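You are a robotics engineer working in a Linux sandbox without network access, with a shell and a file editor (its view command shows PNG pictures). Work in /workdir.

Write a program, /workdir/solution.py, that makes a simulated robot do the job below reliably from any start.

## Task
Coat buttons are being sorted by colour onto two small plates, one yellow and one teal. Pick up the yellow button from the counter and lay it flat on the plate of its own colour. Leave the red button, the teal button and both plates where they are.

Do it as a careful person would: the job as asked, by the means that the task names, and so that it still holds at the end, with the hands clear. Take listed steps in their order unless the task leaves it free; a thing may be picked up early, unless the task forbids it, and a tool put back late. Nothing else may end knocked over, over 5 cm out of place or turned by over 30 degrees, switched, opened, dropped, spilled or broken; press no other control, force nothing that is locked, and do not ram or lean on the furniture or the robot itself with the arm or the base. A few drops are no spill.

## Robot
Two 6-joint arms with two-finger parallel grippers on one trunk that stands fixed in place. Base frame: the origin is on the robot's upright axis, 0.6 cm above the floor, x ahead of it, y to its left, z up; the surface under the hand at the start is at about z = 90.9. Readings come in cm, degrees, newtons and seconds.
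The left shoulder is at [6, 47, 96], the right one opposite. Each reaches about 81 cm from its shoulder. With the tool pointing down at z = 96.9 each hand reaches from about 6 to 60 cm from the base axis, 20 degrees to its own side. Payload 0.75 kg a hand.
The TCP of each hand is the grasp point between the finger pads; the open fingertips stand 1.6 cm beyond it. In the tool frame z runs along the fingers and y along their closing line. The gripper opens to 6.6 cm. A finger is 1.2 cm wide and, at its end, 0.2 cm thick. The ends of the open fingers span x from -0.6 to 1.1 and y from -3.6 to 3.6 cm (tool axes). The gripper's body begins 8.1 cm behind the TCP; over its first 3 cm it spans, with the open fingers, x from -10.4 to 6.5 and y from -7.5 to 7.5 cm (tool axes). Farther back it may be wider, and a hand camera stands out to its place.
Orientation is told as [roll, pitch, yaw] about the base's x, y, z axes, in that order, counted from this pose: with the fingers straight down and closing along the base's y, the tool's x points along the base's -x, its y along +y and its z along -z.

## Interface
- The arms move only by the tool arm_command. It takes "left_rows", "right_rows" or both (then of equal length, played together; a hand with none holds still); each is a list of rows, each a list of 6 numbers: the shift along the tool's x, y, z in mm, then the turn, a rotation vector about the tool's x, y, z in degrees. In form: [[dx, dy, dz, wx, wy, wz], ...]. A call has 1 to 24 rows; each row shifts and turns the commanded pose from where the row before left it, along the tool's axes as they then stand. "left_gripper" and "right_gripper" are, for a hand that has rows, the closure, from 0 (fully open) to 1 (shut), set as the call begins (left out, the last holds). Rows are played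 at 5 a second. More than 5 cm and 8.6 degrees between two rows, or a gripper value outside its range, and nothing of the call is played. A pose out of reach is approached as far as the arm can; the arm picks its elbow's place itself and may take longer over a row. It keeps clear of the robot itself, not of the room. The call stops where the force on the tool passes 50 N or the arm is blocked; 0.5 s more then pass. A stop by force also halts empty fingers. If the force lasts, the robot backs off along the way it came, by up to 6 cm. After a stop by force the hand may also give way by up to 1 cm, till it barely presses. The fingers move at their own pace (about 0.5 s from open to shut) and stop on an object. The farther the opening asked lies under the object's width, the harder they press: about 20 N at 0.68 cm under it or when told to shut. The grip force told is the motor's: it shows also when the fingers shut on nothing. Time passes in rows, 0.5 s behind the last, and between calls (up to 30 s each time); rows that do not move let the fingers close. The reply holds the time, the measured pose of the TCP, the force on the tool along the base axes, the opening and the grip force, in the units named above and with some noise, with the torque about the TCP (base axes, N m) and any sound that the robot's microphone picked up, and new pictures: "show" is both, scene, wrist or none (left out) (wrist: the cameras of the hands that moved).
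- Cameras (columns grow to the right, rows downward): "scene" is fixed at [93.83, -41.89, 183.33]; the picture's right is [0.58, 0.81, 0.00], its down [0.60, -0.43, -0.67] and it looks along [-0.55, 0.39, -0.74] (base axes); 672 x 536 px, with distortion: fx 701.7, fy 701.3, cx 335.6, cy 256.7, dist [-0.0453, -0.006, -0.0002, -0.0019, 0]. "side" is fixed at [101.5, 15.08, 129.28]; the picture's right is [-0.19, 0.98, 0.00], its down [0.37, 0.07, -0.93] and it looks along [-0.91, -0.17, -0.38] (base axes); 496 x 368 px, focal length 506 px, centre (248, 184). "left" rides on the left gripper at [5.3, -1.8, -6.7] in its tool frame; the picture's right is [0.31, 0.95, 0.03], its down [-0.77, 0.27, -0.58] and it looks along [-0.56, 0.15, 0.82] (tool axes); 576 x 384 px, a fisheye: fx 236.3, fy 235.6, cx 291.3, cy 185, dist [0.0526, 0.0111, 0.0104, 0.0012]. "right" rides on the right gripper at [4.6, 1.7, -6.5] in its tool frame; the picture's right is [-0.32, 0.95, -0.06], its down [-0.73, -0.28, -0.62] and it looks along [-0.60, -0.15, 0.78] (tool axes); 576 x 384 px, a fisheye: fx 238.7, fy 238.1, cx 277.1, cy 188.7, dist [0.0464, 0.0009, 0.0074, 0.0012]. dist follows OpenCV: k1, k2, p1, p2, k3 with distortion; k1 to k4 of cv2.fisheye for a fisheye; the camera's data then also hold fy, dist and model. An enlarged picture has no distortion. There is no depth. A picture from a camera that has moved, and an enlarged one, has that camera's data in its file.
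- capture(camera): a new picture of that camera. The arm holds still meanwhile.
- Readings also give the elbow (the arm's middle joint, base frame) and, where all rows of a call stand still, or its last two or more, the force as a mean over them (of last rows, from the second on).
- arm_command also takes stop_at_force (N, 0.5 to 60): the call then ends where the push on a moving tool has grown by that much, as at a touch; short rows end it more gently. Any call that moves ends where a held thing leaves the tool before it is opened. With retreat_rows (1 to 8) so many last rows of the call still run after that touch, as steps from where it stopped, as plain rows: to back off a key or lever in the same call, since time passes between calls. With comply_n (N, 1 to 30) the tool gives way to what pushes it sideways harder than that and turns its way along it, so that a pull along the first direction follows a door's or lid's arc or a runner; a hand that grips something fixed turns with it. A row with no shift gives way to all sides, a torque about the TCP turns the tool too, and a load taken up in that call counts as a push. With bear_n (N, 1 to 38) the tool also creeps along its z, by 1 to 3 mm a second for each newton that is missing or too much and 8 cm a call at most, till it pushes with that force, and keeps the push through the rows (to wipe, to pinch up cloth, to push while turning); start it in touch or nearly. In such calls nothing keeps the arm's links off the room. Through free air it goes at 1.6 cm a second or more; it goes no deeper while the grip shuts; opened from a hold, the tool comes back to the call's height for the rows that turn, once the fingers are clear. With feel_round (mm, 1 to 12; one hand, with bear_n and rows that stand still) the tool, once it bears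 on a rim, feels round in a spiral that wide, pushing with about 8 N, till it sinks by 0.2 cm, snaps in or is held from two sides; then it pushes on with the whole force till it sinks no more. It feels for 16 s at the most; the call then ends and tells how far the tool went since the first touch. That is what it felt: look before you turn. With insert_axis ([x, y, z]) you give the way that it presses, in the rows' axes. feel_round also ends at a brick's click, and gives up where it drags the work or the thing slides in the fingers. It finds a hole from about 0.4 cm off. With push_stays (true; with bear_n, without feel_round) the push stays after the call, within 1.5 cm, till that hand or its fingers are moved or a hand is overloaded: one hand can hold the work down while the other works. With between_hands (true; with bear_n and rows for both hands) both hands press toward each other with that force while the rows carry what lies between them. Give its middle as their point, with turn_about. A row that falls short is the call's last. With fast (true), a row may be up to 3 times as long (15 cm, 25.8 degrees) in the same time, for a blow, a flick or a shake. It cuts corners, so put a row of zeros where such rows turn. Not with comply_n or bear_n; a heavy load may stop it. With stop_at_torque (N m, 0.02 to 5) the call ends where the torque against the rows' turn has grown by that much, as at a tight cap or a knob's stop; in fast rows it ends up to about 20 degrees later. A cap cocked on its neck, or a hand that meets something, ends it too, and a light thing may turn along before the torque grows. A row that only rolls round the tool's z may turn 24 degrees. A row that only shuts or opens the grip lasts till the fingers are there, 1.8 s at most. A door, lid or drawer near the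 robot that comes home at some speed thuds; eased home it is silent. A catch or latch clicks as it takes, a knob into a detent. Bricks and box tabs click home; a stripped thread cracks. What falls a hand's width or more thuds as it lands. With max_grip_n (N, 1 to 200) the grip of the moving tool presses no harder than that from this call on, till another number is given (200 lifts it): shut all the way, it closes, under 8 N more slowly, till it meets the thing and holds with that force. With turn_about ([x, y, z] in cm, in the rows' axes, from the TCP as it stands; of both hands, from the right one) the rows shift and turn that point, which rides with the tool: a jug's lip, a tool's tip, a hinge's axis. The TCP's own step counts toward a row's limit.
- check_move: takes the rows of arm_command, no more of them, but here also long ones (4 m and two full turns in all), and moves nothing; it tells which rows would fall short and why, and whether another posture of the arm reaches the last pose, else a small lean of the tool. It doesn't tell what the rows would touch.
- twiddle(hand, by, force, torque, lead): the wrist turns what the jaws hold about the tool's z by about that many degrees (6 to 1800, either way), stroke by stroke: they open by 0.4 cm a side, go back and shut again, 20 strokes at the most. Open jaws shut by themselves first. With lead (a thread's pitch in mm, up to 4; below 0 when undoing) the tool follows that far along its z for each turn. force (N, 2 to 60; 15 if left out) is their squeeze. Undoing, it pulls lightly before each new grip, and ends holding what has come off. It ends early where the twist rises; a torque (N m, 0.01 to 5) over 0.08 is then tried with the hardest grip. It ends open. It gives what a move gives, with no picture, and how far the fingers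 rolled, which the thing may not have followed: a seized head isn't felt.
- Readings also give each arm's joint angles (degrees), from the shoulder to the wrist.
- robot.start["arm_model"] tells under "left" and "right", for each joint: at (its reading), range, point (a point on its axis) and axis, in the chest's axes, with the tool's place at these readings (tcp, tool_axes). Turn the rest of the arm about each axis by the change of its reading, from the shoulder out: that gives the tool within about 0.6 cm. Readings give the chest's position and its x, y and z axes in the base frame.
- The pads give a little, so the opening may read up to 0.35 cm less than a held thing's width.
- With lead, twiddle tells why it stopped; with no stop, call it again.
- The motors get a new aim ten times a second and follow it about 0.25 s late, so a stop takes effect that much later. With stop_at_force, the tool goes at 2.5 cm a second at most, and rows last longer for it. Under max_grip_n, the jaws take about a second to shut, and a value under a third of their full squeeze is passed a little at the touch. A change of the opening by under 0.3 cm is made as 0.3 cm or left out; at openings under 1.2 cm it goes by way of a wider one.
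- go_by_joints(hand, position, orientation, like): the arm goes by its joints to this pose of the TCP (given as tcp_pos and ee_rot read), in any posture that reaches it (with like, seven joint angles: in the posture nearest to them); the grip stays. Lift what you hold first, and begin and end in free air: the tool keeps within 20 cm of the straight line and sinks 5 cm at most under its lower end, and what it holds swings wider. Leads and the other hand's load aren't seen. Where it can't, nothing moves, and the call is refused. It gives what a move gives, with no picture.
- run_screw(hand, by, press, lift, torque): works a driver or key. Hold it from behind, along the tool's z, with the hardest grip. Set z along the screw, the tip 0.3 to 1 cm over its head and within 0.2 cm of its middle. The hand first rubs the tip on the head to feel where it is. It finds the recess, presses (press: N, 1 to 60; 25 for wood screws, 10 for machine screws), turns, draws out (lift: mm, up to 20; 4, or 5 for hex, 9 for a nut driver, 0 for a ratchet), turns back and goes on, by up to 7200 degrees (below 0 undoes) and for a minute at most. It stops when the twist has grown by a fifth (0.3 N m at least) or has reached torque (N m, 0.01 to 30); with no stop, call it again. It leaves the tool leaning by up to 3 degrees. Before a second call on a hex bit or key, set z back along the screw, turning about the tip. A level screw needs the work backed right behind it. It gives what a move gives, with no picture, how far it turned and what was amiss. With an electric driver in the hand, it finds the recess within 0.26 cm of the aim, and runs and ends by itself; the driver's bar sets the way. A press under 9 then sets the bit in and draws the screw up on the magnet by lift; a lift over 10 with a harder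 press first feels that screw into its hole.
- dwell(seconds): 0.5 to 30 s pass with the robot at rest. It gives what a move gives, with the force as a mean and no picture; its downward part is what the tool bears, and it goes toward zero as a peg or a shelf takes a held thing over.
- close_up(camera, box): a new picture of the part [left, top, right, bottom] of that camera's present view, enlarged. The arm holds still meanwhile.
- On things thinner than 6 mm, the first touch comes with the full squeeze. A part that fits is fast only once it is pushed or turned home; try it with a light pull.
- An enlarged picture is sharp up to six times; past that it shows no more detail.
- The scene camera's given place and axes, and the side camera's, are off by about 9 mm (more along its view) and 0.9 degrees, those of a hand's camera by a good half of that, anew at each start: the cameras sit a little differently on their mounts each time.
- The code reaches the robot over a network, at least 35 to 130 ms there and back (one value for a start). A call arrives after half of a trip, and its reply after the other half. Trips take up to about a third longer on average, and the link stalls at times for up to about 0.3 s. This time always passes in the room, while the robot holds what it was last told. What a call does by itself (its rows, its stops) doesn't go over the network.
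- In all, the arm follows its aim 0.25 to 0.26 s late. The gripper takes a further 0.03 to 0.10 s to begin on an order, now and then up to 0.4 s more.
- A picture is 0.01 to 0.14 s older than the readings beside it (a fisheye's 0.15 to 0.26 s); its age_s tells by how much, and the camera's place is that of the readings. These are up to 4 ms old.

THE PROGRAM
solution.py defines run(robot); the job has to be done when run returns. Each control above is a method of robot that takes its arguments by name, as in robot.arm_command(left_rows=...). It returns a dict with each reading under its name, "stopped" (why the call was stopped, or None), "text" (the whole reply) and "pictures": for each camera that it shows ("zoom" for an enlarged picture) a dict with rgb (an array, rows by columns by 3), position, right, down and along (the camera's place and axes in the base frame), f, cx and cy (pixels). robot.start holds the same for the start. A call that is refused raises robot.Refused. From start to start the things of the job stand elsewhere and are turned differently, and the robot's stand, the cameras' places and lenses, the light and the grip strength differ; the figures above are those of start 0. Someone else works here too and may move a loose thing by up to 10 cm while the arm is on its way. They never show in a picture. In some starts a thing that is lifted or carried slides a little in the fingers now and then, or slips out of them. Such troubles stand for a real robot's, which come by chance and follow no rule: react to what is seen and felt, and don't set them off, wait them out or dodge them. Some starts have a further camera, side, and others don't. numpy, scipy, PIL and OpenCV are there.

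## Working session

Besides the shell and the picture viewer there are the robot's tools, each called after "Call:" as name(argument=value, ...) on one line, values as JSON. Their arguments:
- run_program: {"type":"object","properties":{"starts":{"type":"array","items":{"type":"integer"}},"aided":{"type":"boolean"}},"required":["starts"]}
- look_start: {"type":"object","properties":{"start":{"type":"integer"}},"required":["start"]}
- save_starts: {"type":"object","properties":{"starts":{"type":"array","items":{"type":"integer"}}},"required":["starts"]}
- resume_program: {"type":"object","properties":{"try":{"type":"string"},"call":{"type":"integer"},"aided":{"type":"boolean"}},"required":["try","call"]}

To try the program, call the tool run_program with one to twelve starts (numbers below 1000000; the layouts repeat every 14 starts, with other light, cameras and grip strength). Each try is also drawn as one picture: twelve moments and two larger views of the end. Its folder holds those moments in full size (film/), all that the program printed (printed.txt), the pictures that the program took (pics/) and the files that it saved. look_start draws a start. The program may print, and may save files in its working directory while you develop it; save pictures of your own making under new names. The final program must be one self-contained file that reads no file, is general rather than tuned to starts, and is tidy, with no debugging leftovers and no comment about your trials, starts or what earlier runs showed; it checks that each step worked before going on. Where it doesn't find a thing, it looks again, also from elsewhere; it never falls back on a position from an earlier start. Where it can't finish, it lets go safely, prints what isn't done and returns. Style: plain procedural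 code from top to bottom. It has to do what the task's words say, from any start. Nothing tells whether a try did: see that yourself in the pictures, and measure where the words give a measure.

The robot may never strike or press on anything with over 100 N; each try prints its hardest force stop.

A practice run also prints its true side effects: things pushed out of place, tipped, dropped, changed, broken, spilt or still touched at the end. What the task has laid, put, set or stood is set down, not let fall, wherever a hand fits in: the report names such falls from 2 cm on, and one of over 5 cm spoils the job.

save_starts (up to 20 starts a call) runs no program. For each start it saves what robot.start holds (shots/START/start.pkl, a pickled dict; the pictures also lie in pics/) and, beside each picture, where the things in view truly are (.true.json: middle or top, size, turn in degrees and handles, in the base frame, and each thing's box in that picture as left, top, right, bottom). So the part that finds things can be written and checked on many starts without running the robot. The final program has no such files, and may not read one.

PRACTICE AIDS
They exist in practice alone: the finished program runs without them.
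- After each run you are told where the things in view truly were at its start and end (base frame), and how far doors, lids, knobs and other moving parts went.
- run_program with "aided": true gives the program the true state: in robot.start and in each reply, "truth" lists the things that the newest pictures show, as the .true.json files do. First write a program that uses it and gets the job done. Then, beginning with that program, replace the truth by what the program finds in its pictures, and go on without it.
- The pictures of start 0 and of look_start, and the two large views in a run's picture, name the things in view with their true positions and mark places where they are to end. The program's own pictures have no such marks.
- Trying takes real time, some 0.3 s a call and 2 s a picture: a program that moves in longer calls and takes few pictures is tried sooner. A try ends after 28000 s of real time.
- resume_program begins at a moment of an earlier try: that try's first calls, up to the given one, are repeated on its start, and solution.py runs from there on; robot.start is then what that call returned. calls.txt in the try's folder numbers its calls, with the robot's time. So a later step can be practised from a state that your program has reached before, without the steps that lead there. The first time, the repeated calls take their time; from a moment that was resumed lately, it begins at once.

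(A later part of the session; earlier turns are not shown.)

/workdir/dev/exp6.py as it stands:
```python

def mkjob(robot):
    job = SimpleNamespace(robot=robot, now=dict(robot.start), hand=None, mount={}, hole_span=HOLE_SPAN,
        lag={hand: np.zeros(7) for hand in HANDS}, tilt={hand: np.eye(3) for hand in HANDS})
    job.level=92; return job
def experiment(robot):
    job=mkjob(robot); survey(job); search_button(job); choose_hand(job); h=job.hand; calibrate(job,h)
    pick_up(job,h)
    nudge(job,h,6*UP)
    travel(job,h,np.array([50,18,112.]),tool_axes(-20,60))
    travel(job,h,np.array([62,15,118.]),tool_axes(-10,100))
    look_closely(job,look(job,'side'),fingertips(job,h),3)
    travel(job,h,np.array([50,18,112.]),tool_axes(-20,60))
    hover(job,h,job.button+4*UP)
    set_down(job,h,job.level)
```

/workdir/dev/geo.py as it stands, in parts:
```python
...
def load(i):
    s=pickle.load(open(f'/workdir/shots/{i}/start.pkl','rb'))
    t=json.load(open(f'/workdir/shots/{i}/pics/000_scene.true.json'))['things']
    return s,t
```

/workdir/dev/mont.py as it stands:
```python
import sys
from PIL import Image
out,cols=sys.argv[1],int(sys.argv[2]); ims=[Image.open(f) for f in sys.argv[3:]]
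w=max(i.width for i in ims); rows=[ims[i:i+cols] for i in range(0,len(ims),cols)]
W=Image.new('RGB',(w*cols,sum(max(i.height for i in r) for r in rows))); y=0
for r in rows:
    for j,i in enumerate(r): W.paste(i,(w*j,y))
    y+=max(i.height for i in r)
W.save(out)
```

Call:
run_program(starts=[1], aided=true)

```text
start 1: the program crashed; ended at 56 s after 38 calls; force stops 0; side effects: button was dragged, not carried; picture: runs/007_start1/film.png
truly, at the start (base frame, cm): coat button middle [32.7, 14.3, 92.6], turned 50.0 degrees; used plate middle [50.5, 7.4, 93.4], turned -87.0 degrees; coat button middle [40.6, -6.3, 92.6], turned 88.0 degrees; slow cooker dial middle [36.9, 48.7, 98.4], turned to 0.0 degrees (shut 0.0, open 150.0); small plate middle [55.8, 28.2, 93.4], turned 88.0 degrees; coat button middle [55.8, 28.2, 93.1], turned 88.0 degrees; dishwasher program dial middle [30.1, 16.3, 81.1], turned to 0.0 degrees (shut 0.0, open 240.0); slow cooker lid middle [51.2, 53.4, 113.0], turned -72.0 degrees; slow cooker middle [51.1, 53.4, 101.7], turned -72.0 degrees
truly, at the end (base frame, cm): coat button middle [34.4, 6.0, 92.6], turned 53.0 degrees; used plate middle [50.5, 7.4, 93.4], turned -87.0 degrees; dishwasher program dial middle [30.1, 16.3, 81.1], turned to 0.0 degrees (shut 0.0, open 240.0); coat button middle [40.6, -6.3, 92.6], turned 88.0 degrees; small plate middle [55.8, 28.2, 93.4], turned 88.0 degrees; coat button middle [55.8, 28.2, 93.1], turned 88.0 degrees; slow cooker dial middle [36.9, 48.7, 98.4], turned to 0.0 degrees (shut 0.0, open 150.0); slow cooker middle [51.1, 53.4, 101.7], turned -72.0 degrees
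truly, parts that move: slow cooker dial turns from 0 (shut) to 150 (open) degrees: 0 at the start, 0 to 0 on the way, 0 at the end; dishwasher program dial turns from 0 (shut) to 240 (open) degrees: 0 at the start, 0 to 0 on the way, 0 at the end
Traceback (most recent call last):
  File "solution.py", line 765, in run
    try: _run(_Rec(robot))
         ~~~~^^^^^^^^^^^^^
  File "solution.py", line 731, in experiment
    set_down(job,h,job.level)
    ~~~~~~~~^^^^^^^^^^^^^^^^^
  File "solution.py", line 674, in set_down
    touch_down(job, hand, at_height(fingertips(job, hand), height))
    ~~~~~~~~~~^^^^^^^^^^^^^^^^^^^^^^^^^^^^^^^^^^^^^^^^^^^^^^^^^^^^^
  File "solution.py", line 757, in w
    if n=='touch_down': x='expected %.2f got %.2f'%(a[1],fingertips(job,a[0])[2])
                          ~~~~~~~~~~~~~~~~~~~~~~~~^~~~~~~~~~~~~~~~~~~~~~~~~~~~~~~
TypeError: only length-1 arrays can be converted to Python scalars
```

```bash
cd /workdir && sed -i "s/%(a\[1\],fingertips(job,a\[0\])\[2\])/%(a[1][2],fingertips(job,a[0])[2])/" dev/tail.py && cut -c1-150 runs/007_start1/log.txt; ls runs/007_start1/pics runs/007_start1/film
```

```text
  1 range_plate True scene [50.13  7.38 94.56]
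  3 spot_button [32.2  14.3  92.96] scene
   .  4 travel      r t3 [ 26.46 -20.06 111.46] [0.1, -1.3, 17.3] Fz 8.5 w 6.6 0.0  
   .  5 travel      r t6 [ 26.01 -33.14 115.12] [0.3, -3.4, 34.8] Fz 7.0 w 6.6 0.1  
  5 choose_hand None left
   .  6 set_opening l t7 [ 32.19  25.34 108.02] [0.4, 0.5, 0.0] Fz 0.3 w 3.0 0.0  
   .  7 travel      l t10 [ 38.72  18.41 105.98] [-0.5, -3.9, -20.9] Fz -8.9 w 3.0 0.1  
   .  8 travel      l t12 [ 45.35  11.73 104.4 ] [0.0, -8.6, -42.0] Fz 0.9 w 3.0 0.1  
  9 range_plate True left [49.64  7.34 95.32]
 10 find_mount_error [-0.82  0.01  0.66] 
   . 11 travel      l t16 [ 38.29  13.57 102.08] [0.1, -5.7, -46.5] Fz 6.5 w 3.0 0.0  
   . 12 travel      l t18 [ 31.29  15.42 100.57] [0.1, -3.0, -51.5] Fz 4.7 w 3.0 0.1  
   . 13 set_opening l t19 [ 31.25  15.43 100.56] [0.1, -3.2, -51.5] Fz 3.4 w 3.6 0.1  
 15 measure_button True btn [32.34 13.96 92.89] miss [ 0.81 -1.12 -8.07] tilt [ 2.08 -0.08  0.  ] span 0.800 ctr True roll 1.5
 16 update_plate True left [50.27  7.74 94.49]
 16 plan_grip (np.float64(-51.45384477736381), 3) 
   . 17 travel      l t21 [32.13 14.39 96.25] [-1.3, -6.7, -51.4] Fz 6.0 w 3.6 0.1  
 19 measure_button False 
 19 pick_up False 
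   . 20 experiment  l t23 [ 31.89  14.63 102.41] [-1.1, -15.5, -51.4] Fz 1.7 w 3.6 0.0  
   . 21 travel      l t25 [ 40.73  16.54 106.96] [3.2, -37.1, -37.9] Fz 4.5 w 3.6 0.0  
   . 22 travel      l t27 [ 50.16  17.95 112.17] [-0.4, -60.2, -19.9] Fz -3.9 w 3.6 0.0  
   . 23 travel      l t31 [ 56.09  16.46 115.04] [4.2, -79.8, -19.2] Fz -2.2 w 3.6 0.1  
   . 24 travel      l t34 [ 62.11  15.   117.93] [179.9, -80.0, 170.1] Fz -0.9 w 3.6 0.0  
   . 27 travel      l t37 [ 55.97  16.37 114.91] [5.5, -80.0, -20.5] Fz 0.2 w 3.6 0.1  
   . 28 travel      l t40 [ 50.02  18.14 112.07] [-0.3, -60.3, -19.3] Fz 1.9 w 3.6 0.0  
   . 29 travel      l t42 [ 40.95  15.98 104.82] [5.1, -31.7, -38.5] Fz -6.6 w 3.6 0.1  
   . 30 travel      l t45 [32.41 13.89 96.81] [0.1, -2.9, -51.2] Fz -5.0 w 3.6 0.0  
   . 31 touch_down  l t46 [32.39 14.1  93.32] [0.2, 2.0, -51.4] Fz 0.2 w 3.6 0.1  
   . 32 touch_down  l t48 [32.42 14.01 92.94] [0.3, 2.3, -51.5] Fz 0.6 w 3.6 0.1  
   . 33 touch_down  l t49 [32.56 13.85 92.73] [0.3, 1.9, -51.5] Fz 0.1 w 3.6 0.0  
   . 34 touch_down  l t50 [32.54 13.91 92.5 ] [0.3, 2.3, -51.5] Fz 0.7 w 3.59 0.0  
   . 35 touch_down  l t52 [32.54 13.91 92.5 ] [0.3, 2.3, -51.5] Fz 6.0 w 3.59 0.1  
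   . 36 touch_down  l t53 [32.55 13.9  92.49] [0.2, 2.3, -51.5] Fz 6.3 w 3.59 0.0  
   . 37 touch_down  l t55 [32.55 13.9  92.48] [0.2, 2.3, -51.5] Fz 12.8 w 3.59 0.1  
   . 38 touch_down  l t56 [32.55 13.9  92.51] [0.1, 2.3, -51.6] Fz 6.3 w 3.59 0.0  
runs/007_start1/film:
00_0s.png
01_0s.png
02_0s.png
03_6s.png
04_13s.png
05_18s.png
06_31s.png
07_37s.png
08_42s.png
09_48s.png
10_53s.png
11_56s.png

runs/007_start1/pics:
000_left.json
000_left.png
000_right.json
000_right.png
000_scene.json
000_scene.png
000_side.json
000_side.png
001_scene.json
001_scene.png
002_scene.json
002_scene.png
003_zoom.json
003_zoom.png
011_left.json
011_left.png
012_zoom.json
012_zoom.png
017_left.json
017_left.png
018_zoom.json
018_zoom.png
019_left.json
019_left.png
021_left.json
021_left.png
022_zoom.json
022_zoom.png
030_side.json
030_side.png
031_zoom.json
031_zoom.png
```

View /workdir/runs/007_start1/film.png

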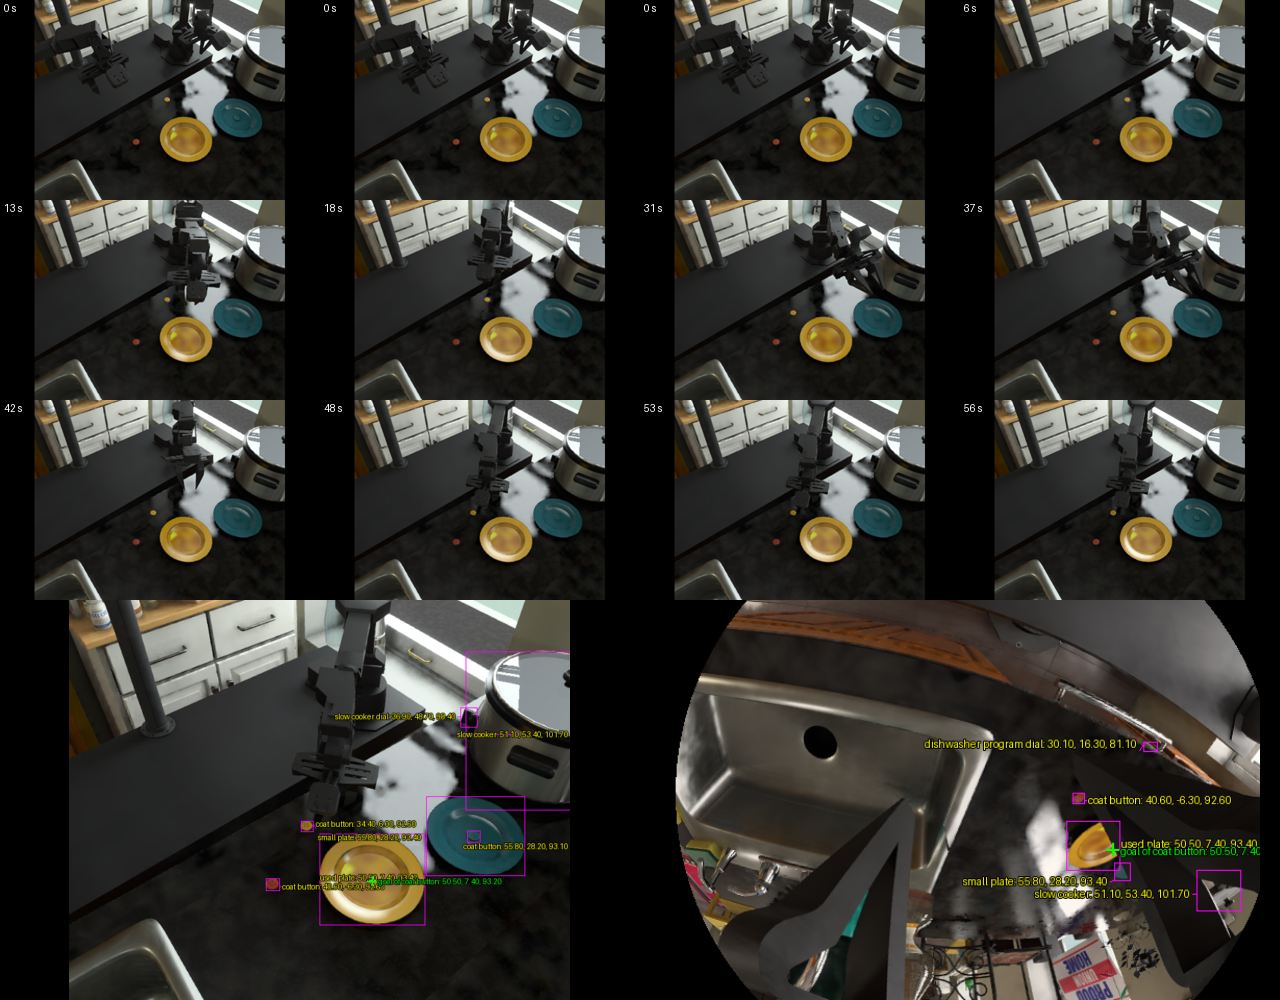

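```bash
cd /workdir && sed -i 's/^    pick_up(job,h)$/    while not pick_up(job,h): search_button(job)/' dev/exp6.py && cat dev/core.py dev/exp6.py dev/tail.py > solution.py
```

```text
(no output)
```

Call:
run_program(starts=[1], aided=true)

```text
start 1: the program ran to its end; ended at 77 s after 54 calls; force stops 0; side effects: none; picture: runs/008_start1/film.png
truly, at the start (base frame, cm): coat button middle [32.7, 14.3, 92.6], turned 50.0 degrees; used plate middle [50.5, 7.4, 93.4], turned -87.0 degrees; coat button middle [40.6, -6.3, 92.6], turned 88.0 degrees; slow cooker dial middle [36.9, 48.7, 98.4], turned to 0.0 degrees (shut 0.0, open 150.0); small plate middle [55.8, 28.2, 93.4], turned 88.0 degrees; coat button middle [55.8, 28.2, 93.1], turned 88.0 degrees; dishwasher program dial middle [30.1, 16.3, 81.1], turned to 0.0 degrees (shut 0.0, open 240.0); slow cooker lid middle [51.2, 53.4, 113.0], turned -72.0 degrees; slow cooker middle [51.1, 53.4, 101.7], turned -72.0 degrees
truly, at the end (base frame, cm): coat button middle [33.0, 13.9, 92.6], turned 49.0 degrees; used plate middle [50.5, 7.4, 93.4], turned -87.0 degrees; dishwasher program dial middle [30.1, 16.3, 81.1], turned to 0.0 degrees (shut 0.0, open 240.0); coat button middle [40.6, -6.3, 92.6], turned 88.0 degrees; small plate middle [55.8, 28.2, 93.4], turned 88.0 degrees; coat button middle [55.8, 28.2, 93.1], turned 88.0 degrees; slow cooker dial middle [36.9, 48.7, 98.4], turned to 0.0 degrees (shut 0.0, open 150.0); slow cooker middle [51.1, 53.4, 101.7], turned -72.0 degrees
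truly, parts that move: slow cooker dial turns from 0 (shut) to 150 (open) degrees: 0 at the start, 0 to 0 on the way, 0 at the end; dishwasher program dial turns from 0 (shut) to 240 (open) degrees: 0 at the start, 0 to 0 on the way, 0 at the end
```

```bash
cd /workdir && cut -c1-150 runs/008_start1/log.txt | sed -n 12,48p; ls runs/008_start1/pics/*.png | tail -4; python3 dev/mont.py /tmp/m.png 2 $(ls runs/008_start1/pics/*.png | tail -4)
```

```text
   . 12 travel      l t18 [ 31.2   15.36 100.56] [0.1, -3.0, -51.4] Fz 4.7 w 3.0 0.1  
   . 13 set_opening l t19 [ 31.17  15.38 100.56] [0.1, -3.2, -51.4] Fz 3.4 w 3.6 0.1  
 15 measure_button True btn [32.44 13.99 92.84] miss [ 0.99 -1.04 -8.12] tilt [ 2.37 -0.8   0.  ] span 0.800 ctr True roll 2.2
 16 update_plate True left [50.83  7.81 94.44]
 16 plan_grip (np.float64(-51.32410733320903), 3) 
   . 17 travel      l t22 [32.19 14.45 96.25] [-1.9, -6.8, -51.1] Fz 5.5 w 3.6 0.1  
 19 measure_button True btn [32.26 13.91 92.78] miss [-0.21 -0.19 -3.87] tilt [ 1.76  0.78 -0.03] span 0.800 ctr True roll -1.4
   . 20 settle      l t23 [31.96 14.29 93.55] [-2.1, -3.2, -51.6] Fz -0.7 w 3.6 0.0  
   . 21 touch_down  l t24 [31.97 14.3  93.3 ] [-2.1, -3.0, -51.6] Fz 1.8 w 3.6 0.0  
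   . 22 touch_down  l t26 [32.03 14.25 93.03] [-2.0, -2.9, -51.6] Fz 4.0 w 3.6 0.0  
   . 23 touch_down  l t27 [32.03 14.29 92.74] [-2.0, -2.4, -51.6] Fz 5.5 w 3.6 0.1  
   . 24 touch_down  l t29 [32.   14.29 92.51] [-2.0, -2.1, -51.6] Fz 5.5 w 3.6 0.0  
   . 25 touch_down  l t30 [32.  14.3 92.5] [-2.0, -2.1, -51.6] Fz 7.6 w 3.6 0.0  
   . 26 touch_down  l t31 [32.01 14.3  92.5 ] [-2.0, -2.1, -51.6] Fz 8.6 w 3.6 0.1  
   . 27 touch_down  l t33 [32.02 14.29 92.49] [-2.0, -2.0, -51.6] Fz 10.6 w 3.6 0.1  
   . 28 touch_down  l t34 [32.02 14.29 92.51] [-2.0, -2.0, -51.6] Fz 7.0 w 3.59 0.1  
 28 touch_down True expected 92.38 got 92.51
 30 measure_button True btn [32.2  13.96 92.91] miss [-0.1   0.02  0.  ] tilt [ 1.6   1.08 -0.03] span 0.781 ctr True roll -1.8
   . 31 set_opening l t36 [32.15 14.26 92.52] [-2.0, -2.3, -51.5] Fz 7.5 w 2.11 32.6  
   . 32 settle      l t37 [31.93 14.27 95.33] [-1.9, -5.4, -51.5] Fz -6.2 w 2.11 33.2  
   . 33 settle      l t39 [32.17 14.2  95.99] [-2.0, -6.8, -51.4] Fz 1.9 w 2.11 32.7  
 33 pick_up True 
   . 34 experiment  l t40 [ 31.85  14.6  101.86] [-1.8, -14.9, -51.5] Fz 1.1 w 2.11 33.0  
   . 35 travel      l t43 [ 40.89  16.48 106.81] [2.6, -36.8, -38.0] Fz 5.7 w 2.11 32.9  
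   . 36 travel      l t45 [ 50.03  17.83 112.06] [-0.2, -60.1, -19.7] Fz -2.2 w 2.11 33.1  
   . 37 travel      l t49 [ 55.97  16.72 115.1 ] [4.5, -80.1, -19.1] Fz -1.4 w 2.11 33.1  
   . 38 travel      l t51 [ 62.02  14.94 118.02] [-179.3, -80.2, 169.2] Fz -1.5 w 2.11 33.0  
   . 41 travel      l t54 [ 56.03  16.26 114.81] [6.2, -80.2, -21.0] Fz -0.1 w 2.11 33.3  
   . 42 travel      l t58 [ 50.01  18.13 112.12] [-0.6, -59.9, -19.4] Fz 2.2 w 2.11 32.9  
   . 43 travel      l t60 [ 41.28  15.98 104.73] [5.0, -31.5, -38.5] Fz -7.7 w 2.11 32.7  
   . 44 travel      l t62 [32.12 13.88 97.06] [0.3, -3.2, -51.5] Fz -4.2 w 2.11 33.2  
   . 45 touch_down  l t64 [31.85 14.09 93.44] [0.1, 2.4, -51.5] Fz 1.0 w 2.11 32.8  
   . 46 touch_down  l t65 [32.04 13.96 93.1 ] [0.2, 2.2, -51.5] Fz 2.9 w 2.11 33.0  
   . 47 touch_down  l t67 [32.14 13.83 92.72] [0.2, 2.2, -51.5] Fz 2.9 w 2.11 33.1  
   . 48 touch_down  l t68 [32.18 13.81 92.54] [0.2, 2.2, -51.5] Fz 1.3 w 2.11 32.8  
   . 49 touch_down  l t69 [32.19 13.8  92.53] [0.2, 2.2, -51.5] Fz 9.2 w 2.11 32.6  
   . 50 touch_down  l t71 [32.17 13.8  92.52] [0.2, 2.3, -51.5] Fz 6.8 w 2.11 32.7  
runs/008_start1/pics/035_left.png
runs/008_start1/pics/036_zoom.png
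runs/008_start1/pics/047_side.png
runs/008_start1/pics/048_zoom.png
```

View /tmp/m.png

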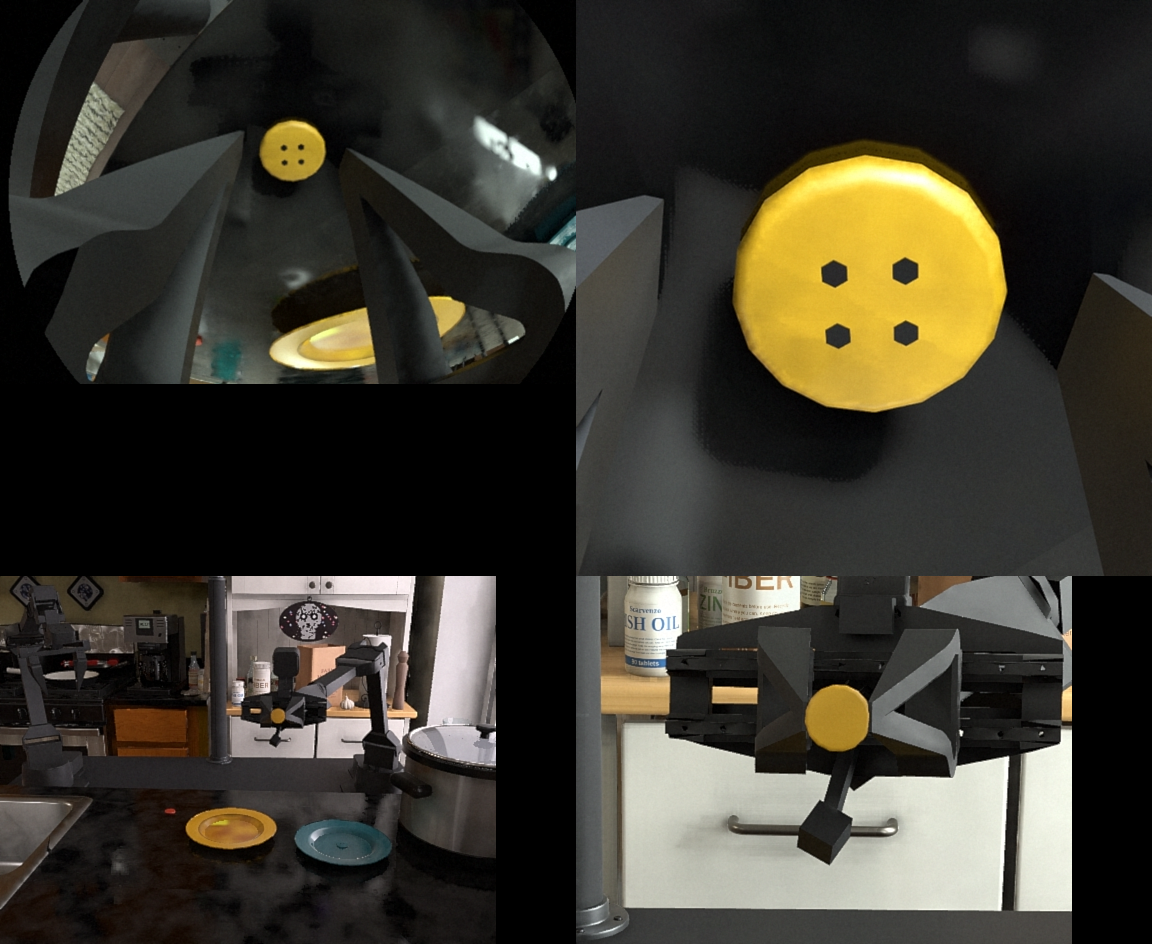

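```bash
cd /workdir && python3 - <<'EOF'
import json,cv2,numpy as np,glob
tiles=[]
for s in range(40):
    best=None
    for c in('left','right'):
        d=json.load(open(f'shots/{s}/pics/000_{c}.true.json')); d=d if isinstance(d,list) else d.get('things',d)
        for t in d:
            if t['name']=='coat button' and t['centre'][0]<46:
                b=t['box']; a=min(b[2]-b[0],b[3]-b[1])
                if best is None or a>best[0]: best=(a,c,b)
    im=np.zeros((96,96,3),np.uint8)
    if best:
        I=cv2.imread(f'shots/{s}/pics/000_{best[1]}.png'); b=best[2]
        im=cv2.resize(I[max(b[1]-2,0):b[3]+2,max(b[0]-2,0):b[2]+2],(96,96),interpolation=cv2.INTER_CUBIC)
    tiles.append(im)
top=np.vstack([np.hstack(tiles[i*10:i*10+10]) for i in range(4)])
z=[cv2.resize(cv2.imread(sorted(glob.glob(f'runs/005_start{s}/pics/*zoom.png'))[-1]),(320,320)) for s in(6,7,9)]
cv2.imwrite('/tmp/m.png',np.vstack([top,np.hstack(z)]))
EOF
```

```text
Traceback (most recent call last):
  File "<stdin>", line 9, in <module>
KeyError: 'box'
```

View /tmp/m.png

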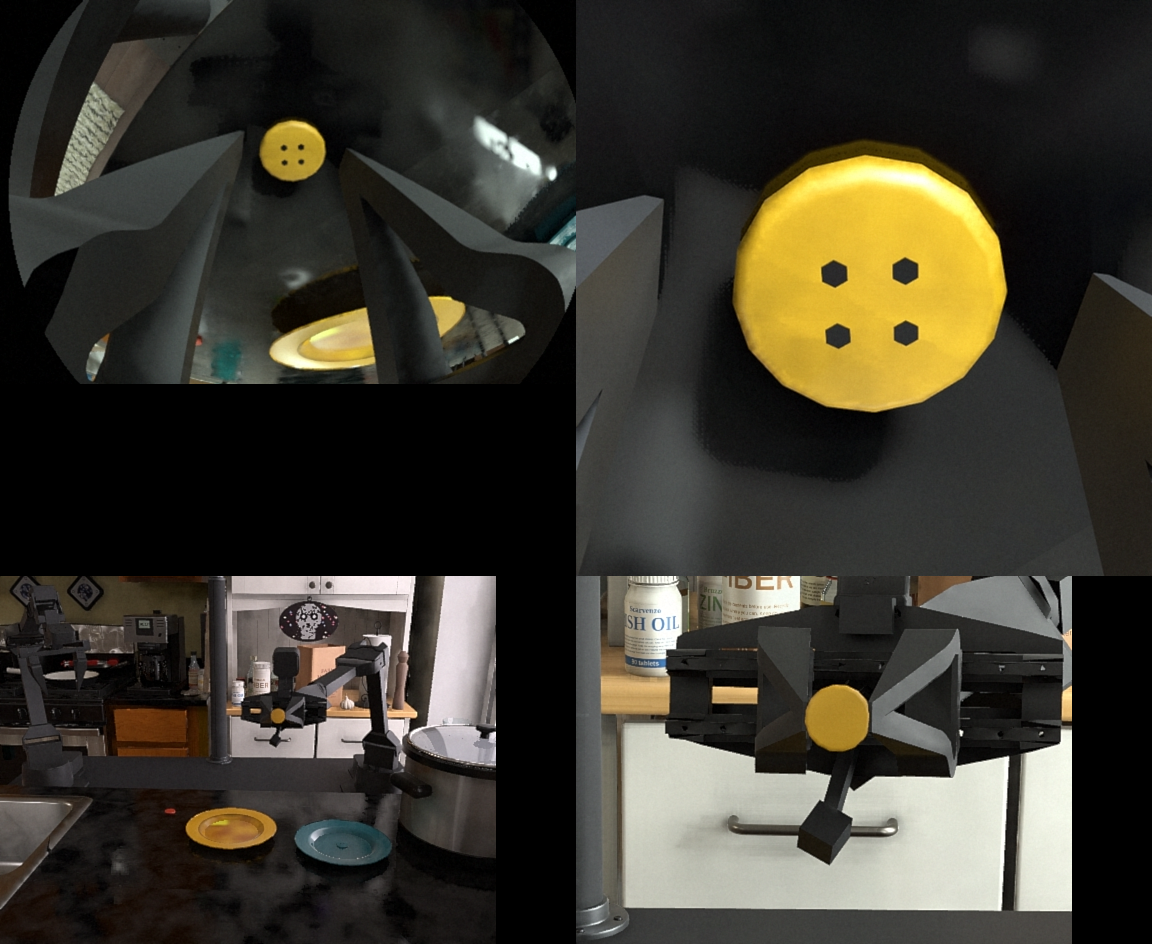

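```bash
cd /workdir && python3 - <<'EOF'
import json,cv2,numpy as np,glob
tiles=[]
for s in range(40):
    best=None
    for c in('left','right'):
        d=json.load(open(f'shots/{s}/pics/000_{c}.true.json')); d=d if isinstance(d,list) else d.get('things',d)
        for t in d:
            if t['name']=='coat button' and t['centre'][0]<46 and 'box' in t:
                b=t['box']; a=min(b[2]-b[0],b[3]-b[1])
                if best is None or a>best[0]: best=(a,c,b)
    im=np.zeros((96,96,3),np.uint8)
    if best:
        I=cv2.imread(f'shots/{s}/pics/000_{best[1]}.png'); b=best[2]
        im=cv2.resize(I[max(b[1]-2,0):b[3]+2,max(b[0]-2,0):b[2]+2],(96,96),interpolation=cv2.INTER_CUBIC)
    tiles.append(im)
top=np.vstack([np.hstack(tiles[i*10:i*10+10]) for i in range(4)])
z=[cv2.resize(cv2.imread(sorted(glob.glob(f'runs/005_start{s}/pics/*zoom.png'))[-1]),(320,320)) for s in(6,7,9)]
cv2.imwrite('/tmp/m.png',np.vstack([top,np.hstack(z)]))
EOF
```

```text
(no output)
```

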